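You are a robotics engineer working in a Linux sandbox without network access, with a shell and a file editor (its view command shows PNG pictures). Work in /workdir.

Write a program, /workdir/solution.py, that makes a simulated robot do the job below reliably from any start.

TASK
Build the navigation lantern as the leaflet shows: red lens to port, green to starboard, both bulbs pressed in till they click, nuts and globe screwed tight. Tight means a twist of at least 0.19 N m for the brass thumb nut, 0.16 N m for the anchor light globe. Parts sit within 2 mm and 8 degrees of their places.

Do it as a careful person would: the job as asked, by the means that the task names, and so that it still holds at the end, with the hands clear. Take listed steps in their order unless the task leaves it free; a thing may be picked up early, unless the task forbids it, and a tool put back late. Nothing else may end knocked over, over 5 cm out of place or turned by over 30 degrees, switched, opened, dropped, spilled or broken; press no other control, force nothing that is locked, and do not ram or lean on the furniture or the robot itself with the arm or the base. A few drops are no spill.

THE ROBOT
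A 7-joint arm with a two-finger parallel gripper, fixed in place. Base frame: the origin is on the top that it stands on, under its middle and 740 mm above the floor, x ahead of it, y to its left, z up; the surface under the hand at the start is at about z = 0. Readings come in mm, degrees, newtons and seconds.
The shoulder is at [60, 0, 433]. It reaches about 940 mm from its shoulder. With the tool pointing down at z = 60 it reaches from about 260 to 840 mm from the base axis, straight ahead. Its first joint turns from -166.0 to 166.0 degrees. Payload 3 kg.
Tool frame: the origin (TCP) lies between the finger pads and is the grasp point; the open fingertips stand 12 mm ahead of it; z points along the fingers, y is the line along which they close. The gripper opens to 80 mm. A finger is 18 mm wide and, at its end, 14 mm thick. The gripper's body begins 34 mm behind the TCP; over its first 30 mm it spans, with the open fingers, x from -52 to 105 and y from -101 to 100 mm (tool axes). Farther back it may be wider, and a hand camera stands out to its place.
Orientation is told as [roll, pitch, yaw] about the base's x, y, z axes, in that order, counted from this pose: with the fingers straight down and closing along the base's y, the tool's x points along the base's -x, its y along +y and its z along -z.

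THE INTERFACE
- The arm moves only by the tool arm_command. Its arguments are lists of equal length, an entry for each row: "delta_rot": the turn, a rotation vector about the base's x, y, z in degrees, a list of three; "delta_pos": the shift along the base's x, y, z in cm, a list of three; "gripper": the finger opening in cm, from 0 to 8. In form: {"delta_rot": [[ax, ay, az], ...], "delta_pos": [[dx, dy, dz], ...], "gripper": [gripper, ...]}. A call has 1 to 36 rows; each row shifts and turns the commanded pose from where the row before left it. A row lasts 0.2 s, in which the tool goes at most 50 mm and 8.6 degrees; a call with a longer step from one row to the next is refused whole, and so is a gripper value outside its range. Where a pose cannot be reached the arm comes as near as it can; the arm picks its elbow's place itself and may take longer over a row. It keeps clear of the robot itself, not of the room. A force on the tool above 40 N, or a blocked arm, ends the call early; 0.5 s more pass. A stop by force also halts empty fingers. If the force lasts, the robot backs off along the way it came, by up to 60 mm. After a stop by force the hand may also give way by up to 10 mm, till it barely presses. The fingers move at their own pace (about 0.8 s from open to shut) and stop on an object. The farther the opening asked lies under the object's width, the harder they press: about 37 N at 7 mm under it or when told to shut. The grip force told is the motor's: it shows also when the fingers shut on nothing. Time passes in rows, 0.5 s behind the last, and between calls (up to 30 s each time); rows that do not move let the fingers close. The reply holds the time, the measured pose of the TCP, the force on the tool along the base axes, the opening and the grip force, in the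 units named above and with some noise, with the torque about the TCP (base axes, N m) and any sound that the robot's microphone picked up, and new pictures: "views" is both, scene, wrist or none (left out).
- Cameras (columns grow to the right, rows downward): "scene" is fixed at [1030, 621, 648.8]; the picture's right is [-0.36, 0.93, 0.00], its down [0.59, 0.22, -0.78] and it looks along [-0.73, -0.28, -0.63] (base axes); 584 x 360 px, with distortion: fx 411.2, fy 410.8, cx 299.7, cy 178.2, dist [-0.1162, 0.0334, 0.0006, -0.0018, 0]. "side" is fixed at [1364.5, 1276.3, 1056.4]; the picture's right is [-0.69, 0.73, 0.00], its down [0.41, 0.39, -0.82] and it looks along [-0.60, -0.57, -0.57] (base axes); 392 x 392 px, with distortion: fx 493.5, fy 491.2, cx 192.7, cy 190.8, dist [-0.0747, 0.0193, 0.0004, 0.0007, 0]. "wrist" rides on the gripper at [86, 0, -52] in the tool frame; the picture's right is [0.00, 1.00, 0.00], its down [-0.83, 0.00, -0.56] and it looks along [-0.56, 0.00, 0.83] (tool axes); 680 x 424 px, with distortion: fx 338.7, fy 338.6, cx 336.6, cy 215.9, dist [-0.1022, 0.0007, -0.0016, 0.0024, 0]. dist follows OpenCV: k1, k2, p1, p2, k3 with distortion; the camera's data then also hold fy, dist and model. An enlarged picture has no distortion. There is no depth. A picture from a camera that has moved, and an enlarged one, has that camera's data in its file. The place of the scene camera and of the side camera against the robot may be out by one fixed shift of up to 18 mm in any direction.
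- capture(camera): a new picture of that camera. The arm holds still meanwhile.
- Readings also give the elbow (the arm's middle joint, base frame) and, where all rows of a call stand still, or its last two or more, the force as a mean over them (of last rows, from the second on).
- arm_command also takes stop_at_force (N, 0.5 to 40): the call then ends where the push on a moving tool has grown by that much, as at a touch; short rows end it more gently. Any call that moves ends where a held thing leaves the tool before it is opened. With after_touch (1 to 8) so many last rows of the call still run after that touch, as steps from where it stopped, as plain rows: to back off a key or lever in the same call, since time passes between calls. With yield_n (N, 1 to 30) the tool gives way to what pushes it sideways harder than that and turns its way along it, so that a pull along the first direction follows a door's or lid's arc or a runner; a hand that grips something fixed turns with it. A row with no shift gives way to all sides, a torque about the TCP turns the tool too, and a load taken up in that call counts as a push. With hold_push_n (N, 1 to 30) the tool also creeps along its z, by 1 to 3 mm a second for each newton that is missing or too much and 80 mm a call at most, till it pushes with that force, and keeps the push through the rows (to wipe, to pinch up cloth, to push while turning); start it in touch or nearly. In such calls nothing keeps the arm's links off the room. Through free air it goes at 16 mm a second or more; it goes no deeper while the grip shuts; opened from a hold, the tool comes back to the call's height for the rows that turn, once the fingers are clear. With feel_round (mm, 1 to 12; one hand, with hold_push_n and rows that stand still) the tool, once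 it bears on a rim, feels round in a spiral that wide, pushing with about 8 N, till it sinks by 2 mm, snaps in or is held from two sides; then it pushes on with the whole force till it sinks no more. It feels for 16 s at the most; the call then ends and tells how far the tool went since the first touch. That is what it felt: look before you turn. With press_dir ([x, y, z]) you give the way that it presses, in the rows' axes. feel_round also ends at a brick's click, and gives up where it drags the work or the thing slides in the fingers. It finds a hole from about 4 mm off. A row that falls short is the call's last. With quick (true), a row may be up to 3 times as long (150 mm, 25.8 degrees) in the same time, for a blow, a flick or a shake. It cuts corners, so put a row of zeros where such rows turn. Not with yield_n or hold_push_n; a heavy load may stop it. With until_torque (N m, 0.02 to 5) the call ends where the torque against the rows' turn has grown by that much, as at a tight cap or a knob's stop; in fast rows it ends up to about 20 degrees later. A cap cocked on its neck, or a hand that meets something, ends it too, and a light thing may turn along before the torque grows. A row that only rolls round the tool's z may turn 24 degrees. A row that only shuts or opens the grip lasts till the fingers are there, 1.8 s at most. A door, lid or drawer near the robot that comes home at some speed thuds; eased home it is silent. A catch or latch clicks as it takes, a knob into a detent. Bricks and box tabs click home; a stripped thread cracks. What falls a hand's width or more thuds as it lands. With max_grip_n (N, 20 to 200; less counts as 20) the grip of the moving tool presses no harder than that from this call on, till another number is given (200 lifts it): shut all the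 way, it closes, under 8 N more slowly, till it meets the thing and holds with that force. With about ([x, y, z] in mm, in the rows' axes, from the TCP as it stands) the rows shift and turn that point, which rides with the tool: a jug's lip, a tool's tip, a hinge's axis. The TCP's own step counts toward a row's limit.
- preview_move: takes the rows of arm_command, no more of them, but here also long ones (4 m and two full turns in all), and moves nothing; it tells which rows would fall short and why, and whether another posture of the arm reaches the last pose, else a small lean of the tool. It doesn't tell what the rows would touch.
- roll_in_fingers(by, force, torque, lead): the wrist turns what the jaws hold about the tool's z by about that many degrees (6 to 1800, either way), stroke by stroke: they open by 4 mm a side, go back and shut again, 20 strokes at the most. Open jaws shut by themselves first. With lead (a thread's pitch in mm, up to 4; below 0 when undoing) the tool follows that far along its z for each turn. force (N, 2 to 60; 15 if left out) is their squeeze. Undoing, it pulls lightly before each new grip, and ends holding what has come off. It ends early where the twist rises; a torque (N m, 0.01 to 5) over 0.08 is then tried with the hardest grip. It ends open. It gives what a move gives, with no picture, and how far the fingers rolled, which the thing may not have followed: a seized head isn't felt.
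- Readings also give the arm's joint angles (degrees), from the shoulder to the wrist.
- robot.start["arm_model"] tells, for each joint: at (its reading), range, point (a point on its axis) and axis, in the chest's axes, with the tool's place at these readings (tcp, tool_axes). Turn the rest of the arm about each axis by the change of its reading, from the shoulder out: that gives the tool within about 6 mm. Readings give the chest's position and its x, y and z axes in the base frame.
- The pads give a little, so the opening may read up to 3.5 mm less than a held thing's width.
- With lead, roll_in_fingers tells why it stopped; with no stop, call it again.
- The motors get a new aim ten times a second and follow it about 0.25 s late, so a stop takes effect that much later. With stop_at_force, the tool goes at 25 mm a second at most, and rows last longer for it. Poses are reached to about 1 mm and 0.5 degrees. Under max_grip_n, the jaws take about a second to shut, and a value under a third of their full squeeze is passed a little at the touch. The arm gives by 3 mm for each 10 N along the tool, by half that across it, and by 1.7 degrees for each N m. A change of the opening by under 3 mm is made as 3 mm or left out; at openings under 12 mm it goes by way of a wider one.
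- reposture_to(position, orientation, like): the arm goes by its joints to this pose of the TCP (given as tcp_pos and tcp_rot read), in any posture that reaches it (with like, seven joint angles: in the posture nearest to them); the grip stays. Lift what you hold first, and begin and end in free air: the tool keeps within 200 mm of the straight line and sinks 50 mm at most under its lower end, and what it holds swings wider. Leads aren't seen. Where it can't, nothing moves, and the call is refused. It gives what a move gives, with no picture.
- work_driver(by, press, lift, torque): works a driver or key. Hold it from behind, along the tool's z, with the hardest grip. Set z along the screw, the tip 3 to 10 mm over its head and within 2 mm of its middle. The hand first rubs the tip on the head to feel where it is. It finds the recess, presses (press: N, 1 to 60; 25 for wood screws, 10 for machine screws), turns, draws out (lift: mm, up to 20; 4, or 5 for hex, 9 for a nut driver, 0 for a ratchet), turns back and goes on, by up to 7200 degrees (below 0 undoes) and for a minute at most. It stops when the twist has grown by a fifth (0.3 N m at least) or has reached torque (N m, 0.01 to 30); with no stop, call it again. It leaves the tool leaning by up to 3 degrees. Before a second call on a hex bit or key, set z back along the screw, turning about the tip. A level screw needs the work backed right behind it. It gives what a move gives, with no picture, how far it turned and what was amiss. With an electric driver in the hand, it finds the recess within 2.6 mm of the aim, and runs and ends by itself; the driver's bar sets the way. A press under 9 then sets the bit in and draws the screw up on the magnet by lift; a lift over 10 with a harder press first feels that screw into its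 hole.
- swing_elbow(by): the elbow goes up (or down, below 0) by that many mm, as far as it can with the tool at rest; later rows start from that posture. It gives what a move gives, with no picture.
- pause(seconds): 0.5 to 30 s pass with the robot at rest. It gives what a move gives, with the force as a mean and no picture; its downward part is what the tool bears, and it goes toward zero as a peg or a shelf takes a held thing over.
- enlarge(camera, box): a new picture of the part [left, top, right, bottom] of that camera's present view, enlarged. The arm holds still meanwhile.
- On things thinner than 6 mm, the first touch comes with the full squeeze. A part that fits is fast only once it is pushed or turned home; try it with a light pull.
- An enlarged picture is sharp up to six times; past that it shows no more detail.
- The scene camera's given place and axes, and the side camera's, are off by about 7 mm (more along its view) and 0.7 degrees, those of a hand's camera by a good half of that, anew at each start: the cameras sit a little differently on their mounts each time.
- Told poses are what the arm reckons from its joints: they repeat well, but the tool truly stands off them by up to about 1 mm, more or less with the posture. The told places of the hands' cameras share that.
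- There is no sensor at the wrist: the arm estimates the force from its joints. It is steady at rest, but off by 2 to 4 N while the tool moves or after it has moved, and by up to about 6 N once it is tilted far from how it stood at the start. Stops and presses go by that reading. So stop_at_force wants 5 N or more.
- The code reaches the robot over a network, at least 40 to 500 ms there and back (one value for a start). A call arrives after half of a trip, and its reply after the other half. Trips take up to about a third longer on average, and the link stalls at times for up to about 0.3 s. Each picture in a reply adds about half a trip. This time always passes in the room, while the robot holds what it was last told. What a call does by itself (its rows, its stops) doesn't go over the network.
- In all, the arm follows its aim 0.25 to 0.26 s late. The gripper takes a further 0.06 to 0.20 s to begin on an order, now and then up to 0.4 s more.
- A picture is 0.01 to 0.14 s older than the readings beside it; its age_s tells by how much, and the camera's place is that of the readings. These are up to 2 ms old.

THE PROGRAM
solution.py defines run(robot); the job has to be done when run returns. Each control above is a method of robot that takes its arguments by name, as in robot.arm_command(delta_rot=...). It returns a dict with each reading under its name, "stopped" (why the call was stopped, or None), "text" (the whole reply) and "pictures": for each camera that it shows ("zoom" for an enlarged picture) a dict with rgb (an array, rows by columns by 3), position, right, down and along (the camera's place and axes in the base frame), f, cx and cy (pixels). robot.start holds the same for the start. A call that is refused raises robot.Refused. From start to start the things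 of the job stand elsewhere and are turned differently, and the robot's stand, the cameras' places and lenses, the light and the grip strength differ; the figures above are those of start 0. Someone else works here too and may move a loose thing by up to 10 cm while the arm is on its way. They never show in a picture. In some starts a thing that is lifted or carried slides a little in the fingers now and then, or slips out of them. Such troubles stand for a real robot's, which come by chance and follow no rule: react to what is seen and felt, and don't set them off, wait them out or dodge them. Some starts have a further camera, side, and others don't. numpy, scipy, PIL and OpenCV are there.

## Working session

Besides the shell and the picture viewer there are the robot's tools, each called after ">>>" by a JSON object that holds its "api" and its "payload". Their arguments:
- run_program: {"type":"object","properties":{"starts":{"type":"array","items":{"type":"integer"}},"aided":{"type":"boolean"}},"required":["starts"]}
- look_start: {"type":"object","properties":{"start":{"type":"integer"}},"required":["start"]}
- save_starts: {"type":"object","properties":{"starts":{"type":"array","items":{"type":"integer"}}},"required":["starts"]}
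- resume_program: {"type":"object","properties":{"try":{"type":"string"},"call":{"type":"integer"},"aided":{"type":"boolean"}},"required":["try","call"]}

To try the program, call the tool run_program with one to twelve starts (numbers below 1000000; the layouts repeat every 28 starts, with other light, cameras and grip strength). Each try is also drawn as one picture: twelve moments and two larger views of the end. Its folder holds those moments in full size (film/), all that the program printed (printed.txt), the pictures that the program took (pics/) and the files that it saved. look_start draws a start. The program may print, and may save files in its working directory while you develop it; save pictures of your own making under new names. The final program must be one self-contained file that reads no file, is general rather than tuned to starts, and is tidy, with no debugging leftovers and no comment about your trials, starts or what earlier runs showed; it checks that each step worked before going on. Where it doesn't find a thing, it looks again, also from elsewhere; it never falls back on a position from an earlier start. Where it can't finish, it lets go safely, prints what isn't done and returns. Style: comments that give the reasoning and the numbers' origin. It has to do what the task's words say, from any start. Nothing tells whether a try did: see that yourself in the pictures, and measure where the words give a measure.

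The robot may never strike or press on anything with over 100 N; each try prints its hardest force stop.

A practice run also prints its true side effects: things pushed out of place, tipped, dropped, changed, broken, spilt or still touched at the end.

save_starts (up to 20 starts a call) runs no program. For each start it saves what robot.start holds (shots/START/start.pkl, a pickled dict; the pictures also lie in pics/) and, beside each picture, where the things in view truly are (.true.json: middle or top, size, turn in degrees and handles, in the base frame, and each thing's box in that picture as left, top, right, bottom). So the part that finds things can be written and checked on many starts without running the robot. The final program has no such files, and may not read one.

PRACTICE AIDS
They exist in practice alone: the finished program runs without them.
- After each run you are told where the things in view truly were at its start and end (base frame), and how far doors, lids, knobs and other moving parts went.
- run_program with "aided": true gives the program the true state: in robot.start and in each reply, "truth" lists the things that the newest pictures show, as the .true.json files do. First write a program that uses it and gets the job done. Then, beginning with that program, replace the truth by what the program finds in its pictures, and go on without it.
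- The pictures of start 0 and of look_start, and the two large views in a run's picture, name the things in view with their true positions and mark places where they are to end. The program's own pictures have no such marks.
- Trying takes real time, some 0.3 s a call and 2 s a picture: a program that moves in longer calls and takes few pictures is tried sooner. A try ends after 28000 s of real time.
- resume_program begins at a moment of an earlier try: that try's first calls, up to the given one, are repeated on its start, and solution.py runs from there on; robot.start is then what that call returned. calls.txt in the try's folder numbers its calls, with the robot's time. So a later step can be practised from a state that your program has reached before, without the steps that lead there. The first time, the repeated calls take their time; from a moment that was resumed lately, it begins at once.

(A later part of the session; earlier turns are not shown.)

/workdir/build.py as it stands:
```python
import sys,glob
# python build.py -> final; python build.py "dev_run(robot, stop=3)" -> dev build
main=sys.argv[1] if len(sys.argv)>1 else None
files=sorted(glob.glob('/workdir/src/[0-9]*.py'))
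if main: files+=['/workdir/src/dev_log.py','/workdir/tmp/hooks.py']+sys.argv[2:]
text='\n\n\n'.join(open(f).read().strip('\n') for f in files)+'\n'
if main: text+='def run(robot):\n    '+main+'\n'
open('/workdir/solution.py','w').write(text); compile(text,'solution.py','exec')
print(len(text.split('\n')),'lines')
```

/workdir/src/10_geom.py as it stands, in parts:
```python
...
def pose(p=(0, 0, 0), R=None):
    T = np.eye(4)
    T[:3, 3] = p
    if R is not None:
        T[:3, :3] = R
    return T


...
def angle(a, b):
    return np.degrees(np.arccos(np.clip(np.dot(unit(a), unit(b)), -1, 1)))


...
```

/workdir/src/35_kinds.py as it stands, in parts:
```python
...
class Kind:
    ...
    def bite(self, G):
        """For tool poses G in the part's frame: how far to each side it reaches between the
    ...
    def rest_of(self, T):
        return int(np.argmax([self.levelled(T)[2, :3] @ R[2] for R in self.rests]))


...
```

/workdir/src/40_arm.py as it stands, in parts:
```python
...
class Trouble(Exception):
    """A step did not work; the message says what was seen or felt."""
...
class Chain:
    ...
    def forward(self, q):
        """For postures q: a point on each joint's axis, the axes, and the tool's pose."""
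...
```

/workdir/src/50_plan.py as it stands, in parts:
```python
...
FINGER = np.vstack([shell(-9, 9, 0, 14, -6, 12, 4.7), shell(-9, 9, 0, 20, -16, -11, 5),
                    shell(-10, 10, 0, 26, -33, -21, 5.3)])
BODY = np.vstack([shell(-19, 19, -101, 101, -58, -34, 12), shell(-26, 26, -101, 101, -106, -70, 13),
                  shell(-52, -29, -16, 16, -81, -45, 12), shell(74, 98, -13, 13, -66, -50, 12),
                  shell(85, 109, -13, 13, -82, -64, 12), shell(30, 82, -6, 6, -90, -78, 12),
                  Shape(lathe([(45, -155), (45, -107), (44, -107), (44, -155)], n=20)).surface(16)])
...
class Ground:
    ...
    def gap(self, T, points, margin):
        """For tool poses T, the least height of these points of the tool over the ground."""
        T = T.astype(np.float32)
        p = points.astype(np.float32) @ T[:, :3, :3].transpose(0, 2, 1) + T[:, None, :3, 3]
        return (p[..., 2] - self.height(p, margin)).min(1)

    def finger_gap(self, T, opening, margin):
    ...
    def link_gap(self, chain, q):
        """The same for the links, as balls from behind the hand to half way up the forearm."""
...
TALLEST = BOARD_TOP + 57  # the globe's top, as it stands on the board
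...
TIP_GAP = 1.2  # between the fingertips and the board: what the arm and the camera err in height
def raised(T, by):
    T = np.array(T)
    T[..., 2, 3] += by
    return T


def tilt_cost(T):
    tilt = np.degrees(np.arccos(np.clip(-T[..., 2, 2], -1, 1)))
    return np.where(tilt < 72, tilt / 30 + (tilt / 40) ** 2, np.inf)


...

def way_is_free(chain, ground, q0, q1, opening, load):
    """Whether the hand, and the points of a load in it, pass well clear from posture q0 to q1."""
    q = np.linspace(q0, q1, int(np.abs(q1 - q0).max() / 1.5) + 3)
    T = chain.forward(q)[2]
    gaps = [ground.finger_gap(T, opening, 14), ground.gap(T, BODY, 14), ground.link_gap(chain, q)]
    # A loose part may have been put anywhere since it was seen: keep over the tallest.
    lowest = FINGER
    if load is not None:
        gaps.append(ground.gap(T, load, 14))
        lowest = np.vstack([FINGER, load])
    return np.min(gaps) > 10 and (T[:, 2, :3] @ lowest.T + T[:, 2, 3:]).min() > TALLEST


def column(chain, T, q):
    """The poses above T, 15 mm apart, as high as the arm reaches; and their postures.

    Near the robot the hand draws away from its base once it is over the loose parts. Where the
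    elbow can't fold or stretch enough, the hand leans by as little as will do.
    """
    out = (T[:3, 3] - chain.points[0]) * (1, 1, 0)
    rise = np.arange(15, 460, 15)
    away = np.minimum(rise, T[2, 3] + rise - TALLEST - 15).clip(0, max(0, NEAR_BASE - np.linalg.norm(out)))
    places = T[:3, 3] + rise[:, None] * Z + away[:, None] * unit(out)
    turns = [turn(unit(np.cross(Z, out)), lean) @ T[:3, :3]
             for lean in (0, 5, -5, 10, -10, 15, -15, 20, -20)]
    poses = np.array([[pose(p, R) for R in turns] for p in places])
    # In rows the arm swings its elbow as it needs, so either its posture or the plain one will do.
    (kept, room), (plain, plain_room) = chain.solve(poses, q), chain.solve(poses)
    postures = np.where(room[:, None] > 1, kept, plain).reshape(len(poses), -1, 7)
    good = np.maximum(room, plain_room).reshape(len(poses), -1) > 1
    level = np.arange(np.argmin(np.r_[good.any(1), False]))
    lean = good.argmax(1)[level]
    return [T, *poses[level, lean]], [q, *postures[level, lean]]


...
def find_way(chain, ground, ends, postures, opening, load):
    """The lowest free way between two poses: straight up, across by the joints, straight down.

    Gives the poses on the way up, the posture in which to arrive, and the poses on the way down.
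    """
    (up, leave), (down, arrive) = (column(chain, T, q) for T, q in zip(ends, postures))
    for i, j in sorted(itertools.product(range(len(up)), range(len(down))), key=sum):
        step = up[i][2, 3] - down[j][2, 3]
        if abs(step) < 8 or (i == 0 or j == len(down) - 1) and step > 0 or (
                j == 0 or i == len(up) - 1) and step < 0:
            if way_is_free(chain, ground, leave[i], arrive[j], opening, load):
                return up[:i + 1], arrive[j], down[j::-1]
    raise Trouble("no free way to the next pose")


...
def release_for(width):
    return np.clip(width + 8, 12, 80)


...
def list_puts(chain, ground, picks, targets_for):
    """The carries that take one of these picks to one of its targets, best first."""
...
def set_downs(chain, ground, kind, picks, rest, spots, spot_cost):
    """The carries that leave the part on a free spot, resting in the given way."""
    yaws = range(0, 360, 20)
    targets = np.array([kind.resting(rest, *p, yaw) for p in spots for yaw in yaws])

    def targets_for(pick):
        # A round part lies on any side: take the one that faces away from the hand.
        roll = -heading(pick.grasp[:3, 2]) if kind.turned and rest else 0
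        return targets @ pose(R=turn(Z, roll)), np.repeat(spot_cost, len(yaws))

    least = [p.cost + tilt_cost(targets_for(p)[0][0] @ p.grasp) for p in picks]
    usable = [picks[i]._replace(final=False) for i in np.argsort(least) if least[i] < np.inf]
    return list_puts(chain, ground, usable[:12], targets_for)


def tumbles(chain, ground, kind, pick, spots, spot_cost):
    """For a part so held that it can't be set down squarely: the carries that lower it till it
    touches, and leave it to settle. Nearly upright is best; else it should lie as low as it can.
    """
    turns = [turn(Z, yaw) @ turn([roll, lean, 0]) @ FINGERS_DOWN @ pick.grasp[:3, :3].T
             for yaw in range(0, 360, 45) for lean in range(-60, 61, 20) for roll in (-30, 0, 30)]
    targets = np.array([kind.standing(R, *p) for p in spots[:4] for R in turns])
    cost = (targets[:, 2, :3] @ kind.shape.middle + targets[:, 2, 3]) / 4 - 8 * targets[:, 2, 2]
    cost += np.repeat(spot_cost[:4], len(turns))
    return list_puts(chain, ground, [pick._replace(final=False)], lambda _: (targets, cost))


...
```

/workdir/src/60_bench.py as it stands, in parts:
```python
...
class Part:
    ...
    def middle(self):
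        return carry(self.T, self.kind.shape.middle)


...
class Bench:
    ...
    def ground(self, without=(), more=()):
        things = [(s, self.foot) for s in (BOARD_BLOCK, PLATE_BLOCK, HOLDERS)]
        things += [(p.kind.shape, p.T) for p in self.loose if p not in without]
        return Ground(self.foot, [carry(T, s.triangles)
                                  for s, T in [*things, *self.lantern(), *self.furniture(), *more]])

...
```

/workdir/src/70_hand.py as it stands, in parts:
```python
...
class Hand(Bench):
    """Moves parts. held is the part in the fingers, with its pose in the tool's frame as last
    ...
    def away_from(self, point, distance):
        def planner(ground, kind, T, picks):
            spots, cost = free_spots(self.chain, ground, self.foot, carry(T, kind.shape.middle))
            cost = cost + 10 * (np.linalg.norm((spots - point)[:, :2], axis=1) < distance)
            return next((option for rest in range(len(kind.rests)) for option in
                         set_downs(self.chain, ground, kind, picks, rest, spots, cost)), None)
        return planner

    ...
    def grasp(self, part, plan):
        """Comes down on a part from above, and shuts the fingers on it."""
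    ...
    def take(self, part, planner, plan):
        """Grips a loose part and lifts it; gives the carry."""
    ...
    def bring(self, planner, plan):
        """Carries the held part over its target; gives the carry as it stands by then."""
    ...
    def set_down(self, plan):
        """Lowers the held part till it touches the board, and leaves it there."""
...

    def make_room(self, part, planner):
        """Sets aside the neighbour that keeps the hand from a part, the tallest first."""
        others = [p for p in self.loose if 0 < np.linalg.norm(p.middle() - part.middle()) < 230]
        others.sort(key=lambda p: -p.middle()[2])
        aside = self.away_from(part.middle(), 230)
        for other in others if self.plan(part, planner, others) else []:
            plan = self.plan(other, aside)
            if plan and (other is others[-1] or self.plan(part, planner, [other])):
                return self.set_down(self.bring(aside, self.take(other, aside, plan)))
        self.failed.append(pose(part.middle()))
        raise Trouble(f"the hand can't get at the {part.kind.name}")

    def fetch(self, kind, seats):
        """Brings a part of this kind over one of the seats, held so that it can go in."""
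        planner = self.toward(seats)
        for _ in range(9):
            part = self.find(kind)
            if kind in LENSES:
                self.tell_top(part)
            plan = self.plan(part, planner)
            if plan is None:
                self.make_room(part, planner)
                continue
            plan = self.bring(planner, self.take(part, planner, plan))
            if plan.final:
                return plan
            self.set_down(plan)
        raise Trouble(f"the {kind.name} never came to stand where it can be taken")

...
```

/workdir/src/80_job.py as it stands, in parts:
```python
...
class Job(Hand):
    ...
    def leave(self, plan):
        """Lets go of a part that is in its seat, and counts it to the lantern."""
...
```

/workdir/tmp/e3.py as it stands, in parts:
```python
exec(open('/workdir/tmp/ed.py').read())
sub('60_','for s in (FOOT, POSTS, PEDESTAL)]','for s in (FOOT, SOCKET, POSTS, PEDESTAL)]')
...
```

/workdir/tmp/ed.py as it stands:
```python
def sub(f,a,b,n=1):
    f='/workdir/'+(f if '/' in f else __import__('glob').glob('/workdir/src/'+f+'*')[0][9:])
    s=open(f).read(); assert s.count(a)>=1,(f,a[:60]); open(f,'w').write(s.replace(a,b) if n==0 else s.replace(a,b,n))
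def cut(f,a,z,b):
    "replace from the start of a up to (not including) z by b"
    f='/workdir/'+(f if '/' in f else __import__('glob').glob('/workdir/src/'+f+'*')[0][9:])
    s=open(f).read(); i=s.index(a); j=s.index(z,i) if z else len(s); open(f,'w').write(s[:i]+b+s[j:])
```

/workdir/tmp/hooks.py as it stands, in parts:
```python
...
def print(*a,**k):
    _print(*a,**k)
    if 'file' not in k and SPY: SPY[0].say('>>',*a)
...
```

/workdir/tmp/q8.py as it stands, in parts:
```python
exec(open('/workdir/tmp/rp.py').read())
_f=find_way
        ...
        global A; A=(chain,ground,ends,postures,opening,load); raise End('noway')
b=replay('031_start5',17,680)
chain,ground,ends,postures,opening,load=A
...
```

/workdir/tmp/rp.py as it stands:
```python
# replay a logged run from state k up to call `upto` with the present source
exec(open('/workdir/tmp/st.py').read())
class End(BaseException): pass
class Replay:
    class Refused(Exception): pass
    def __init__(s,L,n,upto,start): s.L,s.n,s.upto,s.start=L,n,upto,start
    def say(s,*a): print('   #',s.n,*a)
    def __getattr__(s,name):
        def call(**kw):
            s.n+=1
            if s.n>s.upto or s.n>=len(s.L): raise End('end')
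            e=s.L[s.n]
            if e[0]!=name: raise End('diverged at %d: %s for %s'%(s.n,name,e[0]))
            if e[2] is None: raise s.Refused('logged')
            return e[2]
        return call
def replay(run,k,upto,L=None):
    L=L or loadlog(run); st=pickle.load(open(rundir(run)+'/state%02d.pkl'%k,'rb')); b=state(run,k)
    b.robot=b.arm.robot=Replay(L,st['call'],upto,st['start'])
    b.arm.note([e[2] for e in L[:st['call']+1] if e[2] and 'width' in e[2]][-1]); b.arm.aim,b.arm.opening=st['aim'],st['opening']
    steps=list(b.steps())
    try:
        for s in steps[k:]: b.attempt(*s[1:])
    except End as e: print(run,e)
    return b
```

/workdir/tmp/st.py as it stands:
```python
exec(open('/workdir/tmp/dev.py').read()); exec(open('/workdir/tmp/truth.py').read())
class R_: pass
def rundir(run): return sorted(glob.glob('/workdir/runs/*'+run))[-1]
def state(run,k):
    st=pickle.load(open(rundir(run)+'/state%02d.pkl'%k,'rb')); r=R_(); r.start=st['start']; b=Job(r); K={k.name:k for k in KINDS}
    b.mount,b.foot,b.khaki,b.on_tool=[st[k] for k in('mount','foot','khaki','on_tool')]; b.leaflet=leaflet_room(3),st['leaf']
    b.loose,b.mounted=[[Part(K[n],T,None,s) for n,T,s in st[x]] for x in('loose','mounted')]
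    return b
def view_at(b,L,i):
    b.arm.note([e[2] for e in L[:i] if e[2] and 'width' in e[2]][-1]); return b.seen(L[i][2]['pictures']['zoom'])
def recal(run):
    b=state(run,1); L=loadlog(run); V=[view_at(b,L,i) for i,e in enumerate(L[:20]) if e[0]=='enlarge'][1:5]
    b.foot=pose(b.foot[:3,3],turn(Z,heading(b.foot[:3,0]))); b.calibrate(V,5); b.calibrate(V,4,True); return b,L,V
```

```bash
cd /workdir; cat > tmp/e4.py <<'E'
exec(open('/workdir/tmp/ed.py').read())
cut('50_','    least = [p.cost + tilt_cost(targets_for(p)','def tumbles','''    def clear(pick):
        tools = raised(targets_for(pick)[0][:len(yaws)] @ pick.grasp, 2 * TIP_GAP)
        return ((ground.finger_gap(tools, release_for(pick.width), 2) > 0.9)
                & (ground.gap(tools, BODY[::9], 7) > 3)).any()

    least = [p.cost + tilt_cost(targets_for(p)[0][0] @ p.grasp) for p in picks]
    usable = (picks[i]._replace(final=False) for i in np.argsort(least) if least[i] < np.inf)
    return list_puts(chain, ground, itertools.islice(filter(clear, usable), 12), targets_for)


''')
cut('50_','def way_is_free','def column','''def way_is_free(chain, ground, q0, q1, opening, load, narrow):
    """Whether the hand, and the points of a load in it, pass clear from posture q0 to q1."""
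    q = np.linspace(q0, q1, int(np.abs(q1 - q0).max() / 1.5) + 3)
    T, margin = chain.forward(q)[2], 6 if narrow else 14
    gaps = [ground.finger_gap(T, opening, margin), ground.gap(T, BODY, margin),
            ground.link_gap(chain, q)]
    # A loose part may have been put anywhere since it was seen: keep over the tallest.
    lowest = FINGER
    if load is not None:
        gaps.append(ground.gap(T, load, margin))
        lowest = np.vstack([FINGER, load])
    high = (T[:, 2, :3] @ lowest.T + T[:, 2, 3:]).min() > TALLEST
    return np.min(gaps) > 4 if narrow else np.min(gaps) > 10 and high


''')
cut('50_','    for i, j in sorted(itertools.product(range(len(up))','''    raise Trouble("no free way''','''    levels = sorted(itertools.product(range(len(up)), range(len(down))), key=sum)
    # Where the arm can't rise well clear of all, a narrow way has to do, and then the highest.
    for narrow in (False, True):
        for i, j in levels[::-1] if narrow else levels:
            step = up[i][2, 3] - down[j][2, 3]
            if abs(step) < 8 or (i == 0 or j == len(down) - 1) and step > 0 or (
                    j == 0 or i == len(up) - 1) and step < 0:
                if way_is_free(chain, ground, leave[i], arrive[j], opening, load, narrow):
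                    return up[:i + 1], arrive[j], down[j::-1]
''')
cut('70_','    def make_room','    def fetch','''    def make_room(self, part, planner):
        """Sets aside the neighbour that keeps the hand from a part, the tallest first.

        If none does, the part itself is moved in any way that the hand can.
        """
        others = [p for p in self.loose if 0 < np.linalg.norm(p.middle() - part.middle()) < 230]
        others.sort(key=lambda p: -p.middle()[2])
        aside, moves = self.away_from(part.middle(), 230), []
        if self.plan(part, planner, others):
            moves = [(p, aside) for p in others if self.plan(part, planner, [p])]
            moves += [(p, aside) for p in others]
        for thing, way in moves + [(part, self.away_from(part.middle(), 100)), (part, self.anyhow)]:
            plan = self.plan(thing, way)
            if plan:
                return self.set_down(self.bring(way, self.take(thing, way, plan)))
        self.failed.append(pose(part.middle()))
        raise Trouble(f"the hand can't get at the {part.kind.name}")

''')
E
python tmp/e4.py; sed -i 's/^replay(.031_start18.*/replay("031_start18",4,210)/' tmp/q9.py
cat > tmp/q9.py <<'E'
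exec(open('/workdir/tmp/rp.py').read())
_p=Hand.plan
def plan(b,part,planner,without=()):
    t=time.time(); c=_p(b,part,planner,without)
    print(b.robot.n,part.kind.name,'%.1fs'%(time.time()-t),c and 'cost %.1f final %s w%.0f o%.0f T%d tilt %.0f>%.0f to %s r%d bite %.1f'%(c.cost,c.final,c.width,c.opening,c.touch,angle((part.T@c.reach)[:3,2],-Z),angle(c.put[:3,2],-Z),c.target[:3,3].round(),part.kind.rest_of(c.target),part.kind.bite(c.grasp[None])[1][0]))
    return c
Hand.plan=plan
replay('031_start18',4,205)
b=replay('031_start5',17,680)
E
python tmp/q9.py
```

```text
173 red lens 0.3s cost 12.0 final False w58 o70 T0 tilt 24>68 to [137. 676.   9.] r0 bite 4.5
199 red lens 0.6s cost 9.8 final False w58 o70 T0 tilt 60>30 to [211. 644.  49.] r2 bite 7.9
031_start18 diverged at 204: arm_command for reposture_to
663 small bulb 0.1s None
663 small bulb 0.7s cost 8.7 final False w38 o51 T0 tilt 38>4 to [316. 214.  18.] r1 bite 8.1
663 small bulb 0.7s cost 8.7 final False w38 o51 T0 tilt 38>4 to [316. 214.  18.] r1 bite 8.1
663 globe 0.7s cost 5.2 final False w53 o65 T0 tilt 15>15 to [389.  15.   9.] r0 bite 8.7
031_start5 diverged at 674: reposture_to for pause
```

```bash
cd /workdir; python build.py "dev_run(robot)"; grep -B6 -A2 "did not shut" runs/031_start2/trace.txt | grep -vE "pause|enlarge" | cut -c1-230; echo; grep -B3 -iE "above 40|too high|force limit|over 40" runs/031_start13/trace.txt | cut -c1-330|head; grep -oE "stopped[^;|]{0,70}" runs/031_start13/trace.txt | sed 's/row [0-9]*/row N/' | sort | uniq -c; for r in 2 13; do sed -n '/STATE 18/,$p' runs/031_start$r/trace.txt | grep -E "^   #|roll_in" | cut -c1-420; done
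```

```text
2379 lines
   # notice 0.9s ['nut r0 [269.6,203.8,17.6] s7.6'] gone ['nut']
343 arm_command {n: 1,d: [0.0,0.0,0.0],r: [0.0,0.0,0.0],g: 36.6} -> t531 p[270.1,203.6,83.3] r[0.0,-0.2,-45.0] F[-2.6,-0.3,0.3] M[0.13,-0.1,-0.02] w37.9 g0.0  mean force: [-2.82, -0.3, 0.31]
344 arm_command {n: 15,d: [-0.3,0.5,-58.6],r: [0.0,-0.0,0.0],g: 36.6,stop_at_force: 8} -> t535 p[269.9,204.2,24.5] r[0.0,-0.2,-45.1] F[-0.9,-0.3,1.3] M[0.06,-0.12,0.11] w37.9 g0.1  
345 arm_command {n: 1,d: [0.0,0.0,0.0],r: [0.0,0.0,0.0],g: 0.0,max_grip_n: 30} -> t537 p[269.8,204.2,24.5] r[0.0,-0.2,-45.1] F[-0.9,-0.2,1.1] M[0.05,-0.13,0.12] w0.0 g25.2  mean force: [-0.78, -0.18, 1.21]
346 arm_command {n: 1,d: [0.0,0.0,0.0],r: [0.0,0.0,0.0],g: 36.6} -> t538 p[269.8,204.2,24.4] r[0.0,-0.2,-45.1] F[-0.7,-0.1,1.3] M[0.04,-0.12,0.12] w37.0 g0.0  mean force: [-0.75, -0.2, 1.2]
   # >> Trouble: the fingers did not shut on the nut
347 arm_command {n: 4,d: [0.0,0.0,60.0],r: [0.0,0.0,0.0],g: 36.6} -> t539 p[269.2,203.6,84.2] r[0.1,-0.2,-45.1] F[-2.5,1.1,-0.8] M[-0.07,-0.14,-0.04] w37.0 g0.1  
348 reposture_to {position: [273.5,178.6,115.7],orientation: [-20.0,0.0,-15.0]} -> t541 p[273.7,178.4,115.6] r[-19.8,0.0,-15.2] F[0.4,1.4,-0.5] M[-0.2,0.16,-0.07] w37.0 g0.0  

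     12 stopped in row N: it sank and bears again, or is held from two sides
     36 stopped in row N: the force on the tool changed by as much as was asked
      2 stopped in row N: the force on the tool passed its limit at 40 N (the readin
     12 stopped in row N: the torque grew by the amount asked
   # STATE 18 call 718
   # notice 2.0s ['globe r0 [289.6,32.7,36.2] s1.9'] gone ['globe']
   # plan 1.0s globe cost 2.8 final False w53 o65 T0 tilt 15>15 to [350.8,145.2,9.2] r0
   # notice 2.1s ['globe r0 [289.3,32.9,36.3] s3.6'] gone ['globe']
   # inhand globe 0.79/71 [ 0.1 -0.2  0.3  0.3 -0.1  0.6] w 52.1 SLID
   # inhand globe 0.79/71 [-0.   0.   0.  -0.2  0.1  0.5] w 52.1 SLID
   # notice 0.7s ['globe r0 [350.9,144.9,36.3] s2.0'] gone ['globe']
   # plan 0.3s globe cost 0.2 final True w50 o62 T0 tilt 0>0 to [320.2,395.1,96.0] r0
   # notice 2.3s ['globe r0 [350.6,145.1,35.9] s3.5'] gone ['globe']
   # inhand globe 0.82/72 [-0.4  0.  -0.4 -0.1 -1.3  0.2] w 50.8 
   # inhand globe 0.83/72 [-0.2 -0.  -0.2 -0.1 -0.9  0.9] w 50.8 
   # foot [ 0.94 -0.3  -0.16 -0.04 -0.05  0.03]
   # lower globe True off [0.4,0.2,6.5] calls 3
   # inhand globe 0.74/72 [ 0.8 -0.  -1.  -0.1 -1.8 -0.2] w 50.8 SLID
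   # put_in globe height 7.3 calls 8
   # sits globe 0.80 [ 0.6 -0.2  5.3 -0.3  0.2 -0.6]
772 roll_in_fingers {by: 999.6285035839742,lead: 3.0,force: 30,torque: 0.35} -> t1306 p[321.0,394.8,140.0] r[-0.1,-0.2,66.9] F[-1.1,1.8,2.1] M[-0.31,-0.01,0.11] w67.4 g0.0 the twist at the wrist rose to the torque asked for mean force: [-1.26, 1.93, 2.16] | fingers rolled: 704.0 | strokes: 7
773 roll_in_fingers {by: 180.0,lead: 3.0,force: 30,torque: 0.35} -> t1319 p[320.2,394.7,140.0] r[-0.1,-0.3,64.2] F[-1.1,1.3,0.7] M[-0.11,0.01,0.19] w66.8 g0.1 the twist at the wrist rose to the torque asked for mean force: [-0.73, 1.49, 0.65] | fingers rolled: 1.0 | strokes: 2
   # sits globe 0.83 [ 0.5 -0.4 -0.5  0.1  0.3  0.5]
   # DONE 18 screw the globe on t1323 real 2909
   # STATE 19 call 778
   # >> reached 19 t1323 real 2909 calls 778
   # STATE 18 call 711
   # notice 1.9s ['globe r0 [302.9,-279.7,36.2] s2.3'] gone ['globe']
   # plan 0.3s globe cost 0.3 final True w50 o62 T0 tilt 0>0 to [506.1,52.4,96.0] r0
   # notice 2.8s ['globe r0 [302.7,-279.3,36.1] s3.1'] gone ['globe']
   # inhand globe 0.85/68 [-0.5  0.  -0.5  0.1 -1.5 -0.3] w 49.7 
   # inhand globe 0.85/68 [-0.4  0.  -0.5  0.1 -1.4  0.1] w 49.7 
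   # foot [ 0.48 -0.74  0.01  0.13  0.02  0.01]
   # lower globe True off [0.7,0.6,6.6] calls 4
   # inhand globe 0.67/69 [ 0.2  0.  -0.   0.4 -2.5 -0.1] w 49.5 
   # put_in globe height 6.1 calls 9
   # sits globe 0.76 [ 0.3  0.2  5.8 -0.1  0.2 -1. ]
745 roll_in_fingers {by: 1054.805680273686,lead: 3.0,force: 30,torque: 0.35} -> t1253 p[506.2,52.4,140.7] r[0.4,-0.8,-41.7] F[-1.3,1.2,0.7] M[-0.09,-0.07,0.02] w67.1 g0.0 the twist at the wrist rose to the torque asked for mean force: [-1.31, 1.29, 0.65] | stops so far: 1, the hardest at 40 N | fingers rolled: 721.0 | strokes: 6
746 roll_in_fingers {by: 180.0,lead: 3.0,force: 30,torque: 0.35} -> t1264 p[505.9,52.6,140.7] r[0.3,-0.9,-44.3] F[-1.7,0.9,-0.6] M[-0.17,-0.23,-0.06] w68.0 g0.1 the twist at the wrist rose to the torque asked for mean force: [-1.81, 0.96, -0.47] | stops so far: 1, the hardest at 40 N | fingers rolled: 1.0 | strokes: 2
   # sits globe 0.71 [ 0.1  0.  -0.  -0.1  0.2 -0.1]
   # DONE 18 screw the globe on t1269 real 2761
   # STATE 19 call 751
   # >> reached 19 t1269 real 2761 calls 751
```

```bash
cd /workdir; grep -B4 -A1 "passed its limit" runs/031_start13/trace.txt | grep -vE "pause|enlarge"| cut -c1-260|head -20
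```

```text
305 arm_command {n: 1,d: [0.0,0.0,-30.0],r: [0.0,0.0,0.0],g: 0.0} -> t443 p[385.4,-82.3,56.8] r[-0.1,15.1,45.1] F[-0.8,1.2,-0.1] M[-0.08,-0.16,0.07] w23.5 g33.0  
   # inhand nut 0.64/145 [-0. -0.  0.  0.  0. -1.] w 23.5 SLID
308 arm_command {n: 15,d: [0.0,-0.1,-35.9],r: [-0.0,-0.2,-1.3],g: 0.0,stop_at_force: 6} -> t448 p[386.1,-81.9,24.9] r[-0.1,15.1,43.7] F[-2.0,0.5,0.8] M[-0.05,-0.13,-0.01] w23.8 g33.2 stopped in row 15: the force on the tool passed its limit at 40 N (the readin
309 arm_command {n: 1,d: [0.0,0.0,0.0],r: [0.0,0.0,0.0],g: 31.8} -> t450 p[386.0,-81.9,24.8] r[-0.1,15.1,43.7] F[-1.8,0.8,-0.4] M[-0.09,-0.12,-0.01] w31.7 g0.1  mean force: [-1.77, 0.66, -0.2] | stops so far: 1, the hardest at 40 N
```

>>> {"api": "run_program", "payload": {"starts": [5,18,21,22,23,3,26,16]}}

```text
start 5: the program ran to its end; ended at 1600 s after 798 calls; force stops 0; side effects: none; picture: runs/032_start5/film.png
truly, at the start (base frame, mm): light screen middle [54.0, 543.0, 23.0], turned 34.0 degrees; light screen middle [438.0, 409.0, 32.0], turned -167.0 degrees; red side lens middle [147.0, 669.0, 32.0], turned -143.0 degrees; white stern lens middle [245.0, 661.0, 32.0], turned -109.0 degrees; green side lens middle [382.0, 725.0, 32.0], turned 111.0 degrees; lantern deck middle [369.0, 195.0, 18.0], turned -90.0 degrees; large lantern bulb middle [296.0, 607.0, 21.0], turned -78.0 degrees; small lantern bulb middle [171.0, 155.0, 18.0], turned 60.0 degrees; brass thumb nut middle [164.0, 283.0, 17.0], turned -107.0 degrees; brass thumb nut middle [249.0, 233.0, 17.0], turned -176.0 degrees; brass thumb nut middle [305.0, 39.0, 17.0], turned -19.0 degrees; anchor light globe middle [231.0, 50.0, 37.0], turned -1.0 degrees
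truly, at the end (base frame, mm): light screen middle [308.0, 365.0, 68.0], turned -112.0 degrees; light screen middle [308.0, 423.0, 68.0], turned 112.0 degrees; red side lens middle [339.0, 421.0, 68.0], turned 56.0 degrees; white stern lens middle [290.0, 395.0, 68.0], turned 180.0 degrees; green side lens middle [338.0, 368.0, 68.0], turned -57.0 degrees; lantern deck middle [328.0, 394.0, 100.0], turned -90.0 degrees; large lantern bulb middle [320.0, 394.0, 65.0], turned -109.0 degrees; small lantern bulb middle [319.0, 394.0, 115.0], turned -59.0 degrees; brass thumb nut middle [298.0, 447.0, 103.0], turned -128.0 degrees; brass thumb nut middle [377.0, 394.0, 104.0], turned -2.0 degrees; brass thumb nut middle [298.0, 342.0, 104.0], turned -82.0 degrees; anchor light globe middle [319.0, 394.0, 124.0], turned -21.0 degrees; lantern foot middle [320.0, 394.0, 58.0], turned -90.0 degrees; lantern kit board middle [295.0, 395.0, 9.0], turned -90.0 degrees; lantern leaflet middle [577.0, 363.0, 133.0], turned -91.0 degrees
Trouble: stopped on the way: row 4 (row 4: the arm would meet the robot's body; short by 22.0 mm and 0.0 degrees)
reached 19 t1596 real 3303 calls 797

start 18: the program ran to its end; ended at 1371 s after 796 calls; force stops 0; side effects: none; picture: runs/032_start18/film.png
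truly, at the start (base frame, mm): light screen middle [198.0, 511.0, 32.0], turned -13.0 degrees; light screen middle [257.0, 547.0, 32.0], turned 86.0 degrees; red side lens middle [96.0, 736.0, 8.0], turned 45.0 degrees; white stern lens middle [309.0, 722.0, 32.0], turned 101.0 degrees; green side lens middle [406.0, 657.0, 32.0], turned 116.0 degrees; lantern deck middle [369.0, 195.0, 18.0], turned -90.0 degrees; large lantern bulb middle [446.0, 522.0, 21.0], turned -72.0 degrees; small lantern bulb middle [284.0, 183.0, 18.0], turned -56.0 degrees; brass thumb nut middle [158.0, 222.0, 17.0], turned -57.0 degrees; brass thumb nut middle [262.0, 232.0, 17.0], turned 149.0 degrees; brass thumb nut middle [210.0, 129.0, 17.0], turned -90.0 degrees; anchor light globe middle [305.0, 78.0, 37.0], turned -67.0 degrees; lantern leaflet middle [591.0, 337.0, 133.0], turned -87.0 degrees; lantern foot middle [320.0, 395.0, 58.0], turned -90.0 degrees; lantern kit board middle [295.0, 395.0, 9.0], turned -90.0 degrees
truly, at the end (base frame, mm): light screen middle [309.0, 366.0, 68.0], turned -113.0 degrees; light screen middle [308.0, 424.0, 68.0], turned 113.0 degrees; red side lens middle [339.0, 422.0, 68.0], turned 56.0 degrees; white stern lens middle [291.0, 396.0, 68.0], turned 180.0 degrees; green side lens middle [339.0, 368.0, 68.0], turned -56.0 degrees; lantern deck middle [329.0, 396.0, 100.0], turned -90.0 degrees; large lantern bulb middle [320.0, 395.0, 65.0], turned -155.0 degrees; small lantern bulb middle [321.0, 396.0, 115.0], turned 116.0 degrees; brass thumb nut middle [299.0, 448.0, 103.0], turned 23.0 degrees; brass thumb nut middle [377.0, 395.0, 104.0], turned -57.0 degrees; brass thumb nut middle [299.0, 343.0, 104.0], turned 58.0 degrees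; anchor light globe middle [321.0, 396.0, 124.0], turned 10.0 degrees; lantern foot middle [320.0, 395.0, 58.0], turned -90.0 degrees; lantern kit board middle [295.0, 395.0, 9.0], turned -90.0 degrees; lantern leaflet middle [591.0, 337.0, 133.0], turned -87.0 degrees
reached 19 t1368 real 2963 calls 795

start 21: the program ran to its end; ended at 1353 s after 773 calls; force stops 0; side effects: none; picture: runs/032_start21/film.png
truly, at the start (base frame, mm): light screen middle [144.0, 569.0, 32.0], turned 139.0 degrees; light screen middle [436.0, 436.0, 32.0], turned -60.0 degrees; red side lens middle [265.0, 651.0, 32.0], turned 129.0 degrees; white stern lens middle [304.0, 707.0, 32.0], turned -104.0 degrees; green side lens middle [392.0, 696.0, 32.0], turned -42.0 degrees; lantern deck middle [369.0, 195.0, 18.0], turned -90.0 degrees; large lantern bulb middle [326.0, 566.0, 21.0], turned -137.0 degrees; small lantern bulb middle [197.0, 180.0, 18.0], turned -13.0 degrees; brass thumb nut middle [219.0, 225.0, 17.0], turned -150.0 degrees; brass thumb nut middle [275.0, 212.0, 17.0], turned 75.0 degrees; brass thumb nut middle [242.0, 1.0, 17.0], turned 63.0 degrees; anchor light globe middle [202.0, 62.0, 37.0], turned 176.0 degrees; lantern foot middle [320.0, 395.0, 58.0], turned -90.0 degrees; lantern kit board middle [295.0, 395.0, 9.0], turned -90.0 degrees
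truly, at the end (base frame, mm): light screen middle [308.0, 366.0, 68.0], turned -112.0 degrees; light screen middle [308.0, 424.0, 68.0], turned 112.0 degrees; red side lens middle [338.0, 422.0, 68.0], turned 56.0 degrees; white stern lens middle [290.0, 394.0, 68.0], turned -180.0 degrees; green side lens middle [338.0, 368.0, 68.0], turned -56.0 degrees; lantern deck middle [329.0, 395.0, 100.0], turned -90.0 degrees; large lantern bulb middle [320.0, 395.0, 65.0], turned -162.0 degrees; small lantern bulb middle [320.0, 395.0, 115.0], turned 176.0 degrees; brass thumb nut middle [298.0, 448.0, 103.0], turned -100.0 degrees; brass thumb nut middle [377.0, 395.0, 104.0], turned -120.0 degrees; brass thumb nut middle [298.0, 342.0, 104.0], turned -77.0 degrees; anchor light globe middle [320.0, 396.0, 124.0], turned 157.0 degrees; lantern foot middle [320.0, 395.0, 58.0], turned -90.0 degrees; lantern kit board middle [295.0, 395.0, 9.0], turned -90.0 degrees; lantern leaflet middle [586.0, 359.0, 133.0], turned -93.0 degrees
reached 19 t1350 real 2845 calls 772

start 22: the program ran to its end; ended at 1192 s after 710 calls; force stops 0; side effects: none; picture: runs/032_start22/film.png
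truly, at the start (base frame, mm): light screen middle [428.0, 231.0, 32.0], turned 30.0 degrees; light screen middle [613.0, -17.0, 32.0], turned 113.0 degrees; red side lens middle [628.0, 408.0, 32.0], turned -117.0 degrees; white stern lens middle [712.0, 310.0, 32.0], turned 35.0 degrees; green side lens middle [802.0, 234.0, 32.0], turned 98.0 degrees; lantern deck middle [399.0, -123.0, 18.0], turned -135.0 degrees; large lantern bulb middle [714.0, 92.0, 21.0], turned -42.0 degrees; small lantern bulb middle [332.0, -226.0, 28.0], turned -135.0 degrees; brass thumb nut middle [350.0, -26.0, 17.0], turned -156.0 degrees; brass thumb nut middle [285.0, -44.0, 17.0], turned -49.0 degrees; brass thumb nut middle [190.0, -73.0, 17.0], turned -71.0 degrees; anchor light globe middle [199.0, -171.0, 37.0], turned -9.0 degrees; lantern foot middle [506.0, 53.0, 58.0], turned -135.0 degrees; lantern kit board middle [488.0, 71.0, 9.0], turned -135.0 degrees
truly, at the end (base frame, mm): light screen middle [476.0, 40.0, 68.0], turned -157.0 degrees; light screen middle [518.0, 82.0, 68.0], turned 68.0 degrees; red side lens middle [536.0, 59.0, 68.0], turned 12.0 degrees; white stern lens middle [485.0, 73.0, 68.0], turned 135.0 degrees; green side lens middle [500.0, 21.0, 68.0], turned -101.0 degrees; lantern deck middle [512.0, 47.0, 100.0], turned -135.0 degrees; large lantern bulb middle [505.0, 53.0, 65.0], turned 74.0 degrees; small lantern bulb middle [506.0, 53.0, 115.0], turned -135.0 degrees; brass thumb nut middle [546.0, 13.0, 104.0], turned 3.0 degrees; brass thumb nut middle [527.0, 106.0, 103.0], turned 11.0 degrees; brass thumb nut middle [453.0, 31.0, 104.0], turned 175.0 degrees; anchor light globe middle [506.0, 53.0, 124.0], turned 51.0 degrees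; lantern foot middle [505.0, 53.0, 58.0], turned -135.0 degrees; lantern kit board middle [488.0, 71.0, 9.0], turned -135.0 degrees; lantern leaflet middle [713.0, -98.0, 133.0], turned -135.0 degrees
reached 19 t1189 real 2574 calls 709

start 23: the program ran to its end; ended at 1267 s after 712 calls; force stops 0; side effects: none; picture: runs/032_start23/film.png
truly, at the start (base frame, mm): light screen middle [397.0, 725.0, 32.0], turned -88.0 degrees; light screen middle [405.0, 614.0, 32.0], turned 104.0 degrees; red side lens middle [158.0, 742.0, 32.0], turned -133.0 degrees; white stern lens middle [270.0, 711.0, 32.0], turned -179.0 degrees; green side lens middle [285.0, 625.0, 32.0], turned 105.0 degrees; lantern deck middle [369.0, 195.0, 18.0], turned -90.0 degrees; large lantern bulb middle [265.0, 558.0, 21.0], turned -5.0 degrees; small lantern bulb middle [395.0, 75.0, 28.0], turned -90.0 degrees; brass thumb nut middle [185.0, 292.0, 17.0], turned 111.0 degrees; brass thumb nut middle [258.0, 226.0, 17.0], turned -159.0 degrees; brass thumb nut middle [189.0, 77.0, 17.0], turned -156.0 degrees; anchor light globe middle [301.0, 78.0, 37.0], turned 138.0 degrees; lantern leaflet middle [584.0, 407.0, 133.0], turned -91.0 degrees; lantern foot middle [320.0, 395.0, 58.0], turned -90.0 degrees; lantern kit board middle [295.0, 395.0, 9.0], turned -90.0 degrees
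truly, at the end (base frame, mm): light screen middle [308.0, 366.0, 68.0], turned -112.0 degrees; light screen middle [308.0, 424.0, 68.0], turned 112.0 degrees; red side lens middle [339.0, 422.0, 68.0], turned 56.0 degrees; white stern lens middle [291.0, 396.0, 68.0], turned -180.0 degrees; green side lens middle [339.0, 368.0, 68.0], turned -56.0 degrees; lantern deck middle [329.0, 394.0, 100.0], turned -90.0 degrees; large lantern bulb middle [320.0, 395.0, 65.0], turned -160.0 degrees; small lantern bulb middle [320.0, 394.0, 115.0], turned -16.0 degrees; brass thumb nut middle [377.0, 395.0, 104.0], turned -155.0 degrees; brass thumb nut middle [298.0, 342.0, 104.0], turned 33.0 degrees; brass thumb nut middle [298.0, 447.0, 103.0], turned -25.0 degrees; anchor light globe middle [320.0, 394.0, 124.0], turned -135.0 degrees; lantern foot middle [320.0, 395.0, 58.0], turned -90.0 degrees; lantern kit board middle [295.0, 395.0, 9.0], turned -90.0 degrees; lantern leaflet middle [584.0, 407.0, 133.0], turned -91.0 degrees
Trouble: the fingers did not shut on the nut
reached 19 t1264 real 2854 calls 711

start 3: the program ran to its end; ended at 992 s after 578 calls; force stops 0; side effects: none; picture: runs/032_start3/film.png
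truly, at the start (base frame, mm): light screen middle [184.0, -152.0, 32.0], turned 62.0 degrees; light screen middle [452.0, -96.0, 32.0], turned -72.0 degrees; red side lens middle [164.0, 102.0, 32.0], turned -122.0 degrees; white stern lens middle [318.0, 170.0, 32.0], turned -59.0 degrees; green side lens middle [188.0, -70.0, 32.0], turned -144.0 degrees; lantern deck middle [369.0, -405.0, 18.0], turned -90.0 degrees; large lantern bulb middle [307.0, 19.0, 21.0], turned 56.0 degrees; small lantern bulb middle [275.0, -359.0, 18.0], turned 65.0 degrees; brass thumb nut middle [180.0, -377.0, 17.0], turned 178.0 degrees; brass thumb nut middle [164.0, -505.0, 17.0], turned 111.0 degrees; brass thumb nut middle [210.0, -471.0, 17.0], turned -90.0 degrees; anchor light globe middle [277.0, -521.0, 37.0], turned -173.0 degrees; lantern leaflet middle [593.0, -238.0, 133.0], turned -90.0 degrees; lantern foot middle [320.0, -205.0, 58.0], turned -90.0 degrees; lantern kit board middle [295.0, -205.0, 9.0], turned -90.0 degrees
truly, at the end (base frame, mm): light screen middle [308.0, -176.0, 68.0], turned 112.0 degrees; light screen middle [308.0, -234.0, 68.0], turned -113.0 degrees; red side lens middle [339.0, -179.0, 68.0], turned 56.0 degrees; white stern lens middle [290.0, -205.0, 68.0], turned -179.0 degrees; green side lens middle [338.0, -232.0, 68.0], turned -56.0 degrees; lantern deck middle [329.0, -205.0, 100.0], turned -90.0 degrees; large lantern bulb middle [320.0, -205.0, 65.0], turned -29.0 degrees; small lantern bulb middle [276.0, -360.0, 18.0], turned -24.0 degrees; brass thumb nut middle [298.0, -152.0, 105.0], turned 105.0 degrees; brass thumb nut middle [164.0, -504.0, 17.0], turned 105.0 degrees; brass thumb nut middle [377.0, -205.0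, 105.0], turned -162.0 degrees; anchor light globe middle [277.0, -521.0, 37.0], turned -173.0 degrees; lantern foot middle [320.0, -205.0, 58.0], turned -90.0 degrees; lantern kit board middle [295.0, -205.0, 9.0], turned -90.0 degrees; lantern leaflet middle [593.0, -238.0, 133.0], turned -90.0 degrees
Trouble: the fingers did not shut on the nut
Trouble: stopped on the way up: stopped in row 4: the held thing left the tool; the commanded pose is now the measured one
Trouble: stopped on the way up: stopped in row 4: the held thing left the tool; the commanded pose is now the measured one
Trouble: no free way to the next pose
Trouble: no free way to the next pose
Trouble: no free way to the next pose
Trouble: no free way to the next pose
Trouble: no free way to the next pose
Trouble: no free way to the next pose
Trouble: no free way to the next pose
Trouble: no free way to the next pose
Trouble: no free way to the next pose
Trouble: no free way to the next pose
NOT DONE 9 put the port nut on

start 26: the program ran to its end; ended at 1534 s after 894 calls; force stops 0; side effects: none; picture: runs/032_start26/film.png
truly, at the start (base frame, mm): light screen middle [173.0, 500.0, 32.0], turned -25.0 degrees; light screen middle [280.0, 615.0, 32.0], turned 51.0 degrees; red side lens middle [316.0, 747.0, 32.0], turned 77.0 degrees; white stern lens middle [199.0, 644.0, 32.0], turned -3.0 degrees; green side lens middle [119.0, 616.0, 12.0], turned -151.0 degrees; lantern deck middle [369.0, 195.0, 18.0], turned -90.0 degrees; large lantern bulb middle [450.0, 483.0, 21.0], turned 84.0 degrees; small lantern bulb middle [335.0, 105.0, 18.0], turned -59.0 degrees; brass thumb nut middle [145.0, 265.0, 17.0], turned 160.0 degrees; brass thumb nut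 middle [279.0, 207.0, 17.0], turned 57.0 degrees; brass thumb nut middle [278.0, 116.0, 17.0], turned 161.0 degrees; anchor light globe middle [263.0, 49.0, 37.0], turned 104.0 degrees; lantern foot middle [320.0, 395.0, 58.0], turned -90.0 degrees; lantern kit board middle [295.0, 395.0, 9.0], turned -90.0 degrees; lantern leaflet middle [581.0, 432.0, 133.0], turned -90.0 degrees
truly, at the end (base frame, mm): light screen middle [309.0, 424.0, 68.0], turned 112.0 degrees; light screen middle [309.0, 365.0, 68.0], turned -113.0 degrees; red side lens middle [338.0, 421.0, 68.0], turned 56.0 degrees; white stern lens middle [292.0, 395.0, 68.0], turned -180.0 degrees; green side lens middle [338.0, 367.0, 68.0], turned -56.0 degrees; lantern deck middle [329.0, 394.0, 100.0], turned -90.0 degrees; large lantern bulb middle [321.0, 395.0, 65.0], turned -168.0 degrees; small lantern bulb middle [320.0, 394.0, 115.0], turned -10.0 degrees; brass thumb nut middle [299.0, 447.0, 104.0], turned 7.0 degrees; brass thumb nut middle [378.0, 395.0, 104.0], turned -142.0 degrees; brass thumb nut middle [299.0, 342.0, 103.0], turned -71.0 degrees; anchor light globe middle [320.0, 394.0, 124.0], turned -169.0 degrees; lantern foot middle [321.0, 395.0, 58.0], turned -90.0 degrees; lantern kit board middle [295.0, 395.0, 9.0], turned -90.0 degrees; lantern leaflet middle [581.0, 432.0, 133.0], turned -90.0 degrees
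truly, parts that move: blue mailer front wall turns from 90 (shut) to 0 (open) degrees: 0 at the start, 0 to 0 on the way, 0 at the end
reached 19 t1531 real 3192 calls 893

start 16: the program ran to its end; ended at 1613 s after 930 calls; force stops 0; side effects: none; picture: runs/032_start16/film.png
truly, at the start (base frame, mm): light screen middle [366.0, 163.0, 32.0], turned 26.0 degrees; light screen middle [574.0, -68.0, 32.0], turned 30.0 degrees; red side lens middle [578.0, 387.0, 12.0], turned 133.0 degrees; white stern lens middle [712.0, 332.0, 32.0], turned -57.0 degrees; green side lens middle [795.0, 257.0, 32.0], turned 86.0 degrees; lantern deck middle [398.0, -123.0, 18.0], turned -135.0 degrees; large lantern bulb middle [731.0, 107.0, 21.0], turned -107.0 degrees; small lantern bulb middle [332.0, -226.0, 28.0], turned -135.0 degrees; brass thumb nut middle [293.0, -56.0, 17.0], turned -34.0 degrees; brass thumb nut middle [293.0, 55.0, 17.0], turned -23.0 degrees; brass thumb nut middle [203.0, -66.0, 17.0], turned -7.0 degrees; anchor light globe middle [233.0, -216.0, 37.0], turned 126.0 degrees; lantern foot middle [506.0, 53.0, 58.0], turned -135.0 degrees; lantern kit board middle [488.0, 71.0, 9.0], turned -135.0 degrees; lantern leaflet middle [668.0, -159.0, 133.0], turned -133.0 degrees
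truly, at the end (base frame, mm): light screen middle [477.0, 41.0, 68.0], turned -157.0 degrees; light screen middle [518.0, 82.0, 68.0], turned 67.0 degrees; red side lens middle [538.0, 60.0, 68.0], turned 11.0 degrees; white stern lens middle [485.0, 73.0, 68.0], turned 135.0 degrees; green side lens middle [499.0, 21.0, 68.0], turned -101.0 degrees; lantern deck middle [512.0, 46.0, 100.0], turned -135.0 degrees; large lantern bulb middle [506.0, 53.0, 65.0], turned 84.0 degrees; small lantern bulb middle [506.0, 53.0, 115.0], turned -75.0 degrees; brass thumb nut middle [453.0, 31.0, 104.0], turned -14.0 degrees; brass thumb nut middle [546.0, 13.0, 104.0], turned 113.0 degrees; brass thumb nut middle [528.0, 105.0, 103.0], turned 68.0 degrees; anchor light globe middle [506.0, 53.0, 124.0], turned 132.0 degrees; lantern foot middle [506.0, 53.0, 58.0], turned -135.0 degrees; lantern kit board middle [488.0, 71.0, 9.0], turned -135.0 degrees; lantern leaflet middle [668.0, -159.0, 133.0], turned -133.0 degrees
Trouble: stopped on the way: the held thing left the tool; the commanded pose is now the measured one
Trouble: the nut is no longer as it was seen
Trouble: the nut is no longer as it was seen
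Trouble: the nut is no longer as it was seen
Trouble: the nut is no longer as it was seen
reached 19 t1610 real 3389 calls 929
```

```bash
cd /workdir; sed -n '/STATE 9/,$p' runs/032_start3/trace.txt | grep -vE "pause|enlarge|# foot" | sed -E 's/ M\[[^]]*\]//; s/mean force.*//; s/the commanded pose.*//; s/arm_command/cmd/' | grep -vE "inhand.*[^D]$" | cut -c1-215 | head -120 | awk '/^   #/ || /left the tool|short|REFUSED/' | head -70
```

```text
   # STATE 9 call 526
   # notice 0.8s ['nut r0 [183.2,-325.8,16.1] s1.9'] gone ['nut']
   # plan 0.3s nut cost 2.6 final True w25 o37 T0 tilt 0>0 to [298.3,-152.6,95.7] r0
   # notice 0.7s ['nut r0 [183.0,-325.3,17.6] s6.3'] gone ['nut']
   # lower nut True off [-0.2,0.6,6.3] calls 3
   # inhand nut 0.78/156 [ 0.4  0.1  1.3  0.2 -1.  -1.3] w 23.9 SLID
   # put_in nut height 5.3 calls 8
   # gap 5.28 sup 0.89
   # >> Trouble: no free way to the next pose
   # >> Trouble: no free way to the next pose
   # >> Trouble: no free way to the next pose
   # >> Trouble: no free way to the next pose
   # >> Trouble: no free way to the next pose
   # >> Trouble: no free way to the next pose
   # >> Trouble: no free way to the next pose
   # >> Trouble: no free way to the next pose
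   # >> Trouble: no free way to the next pose
   # >> Trouble: no free way to the next pose
   # >> NOT DONE 9 put the port nut on
```

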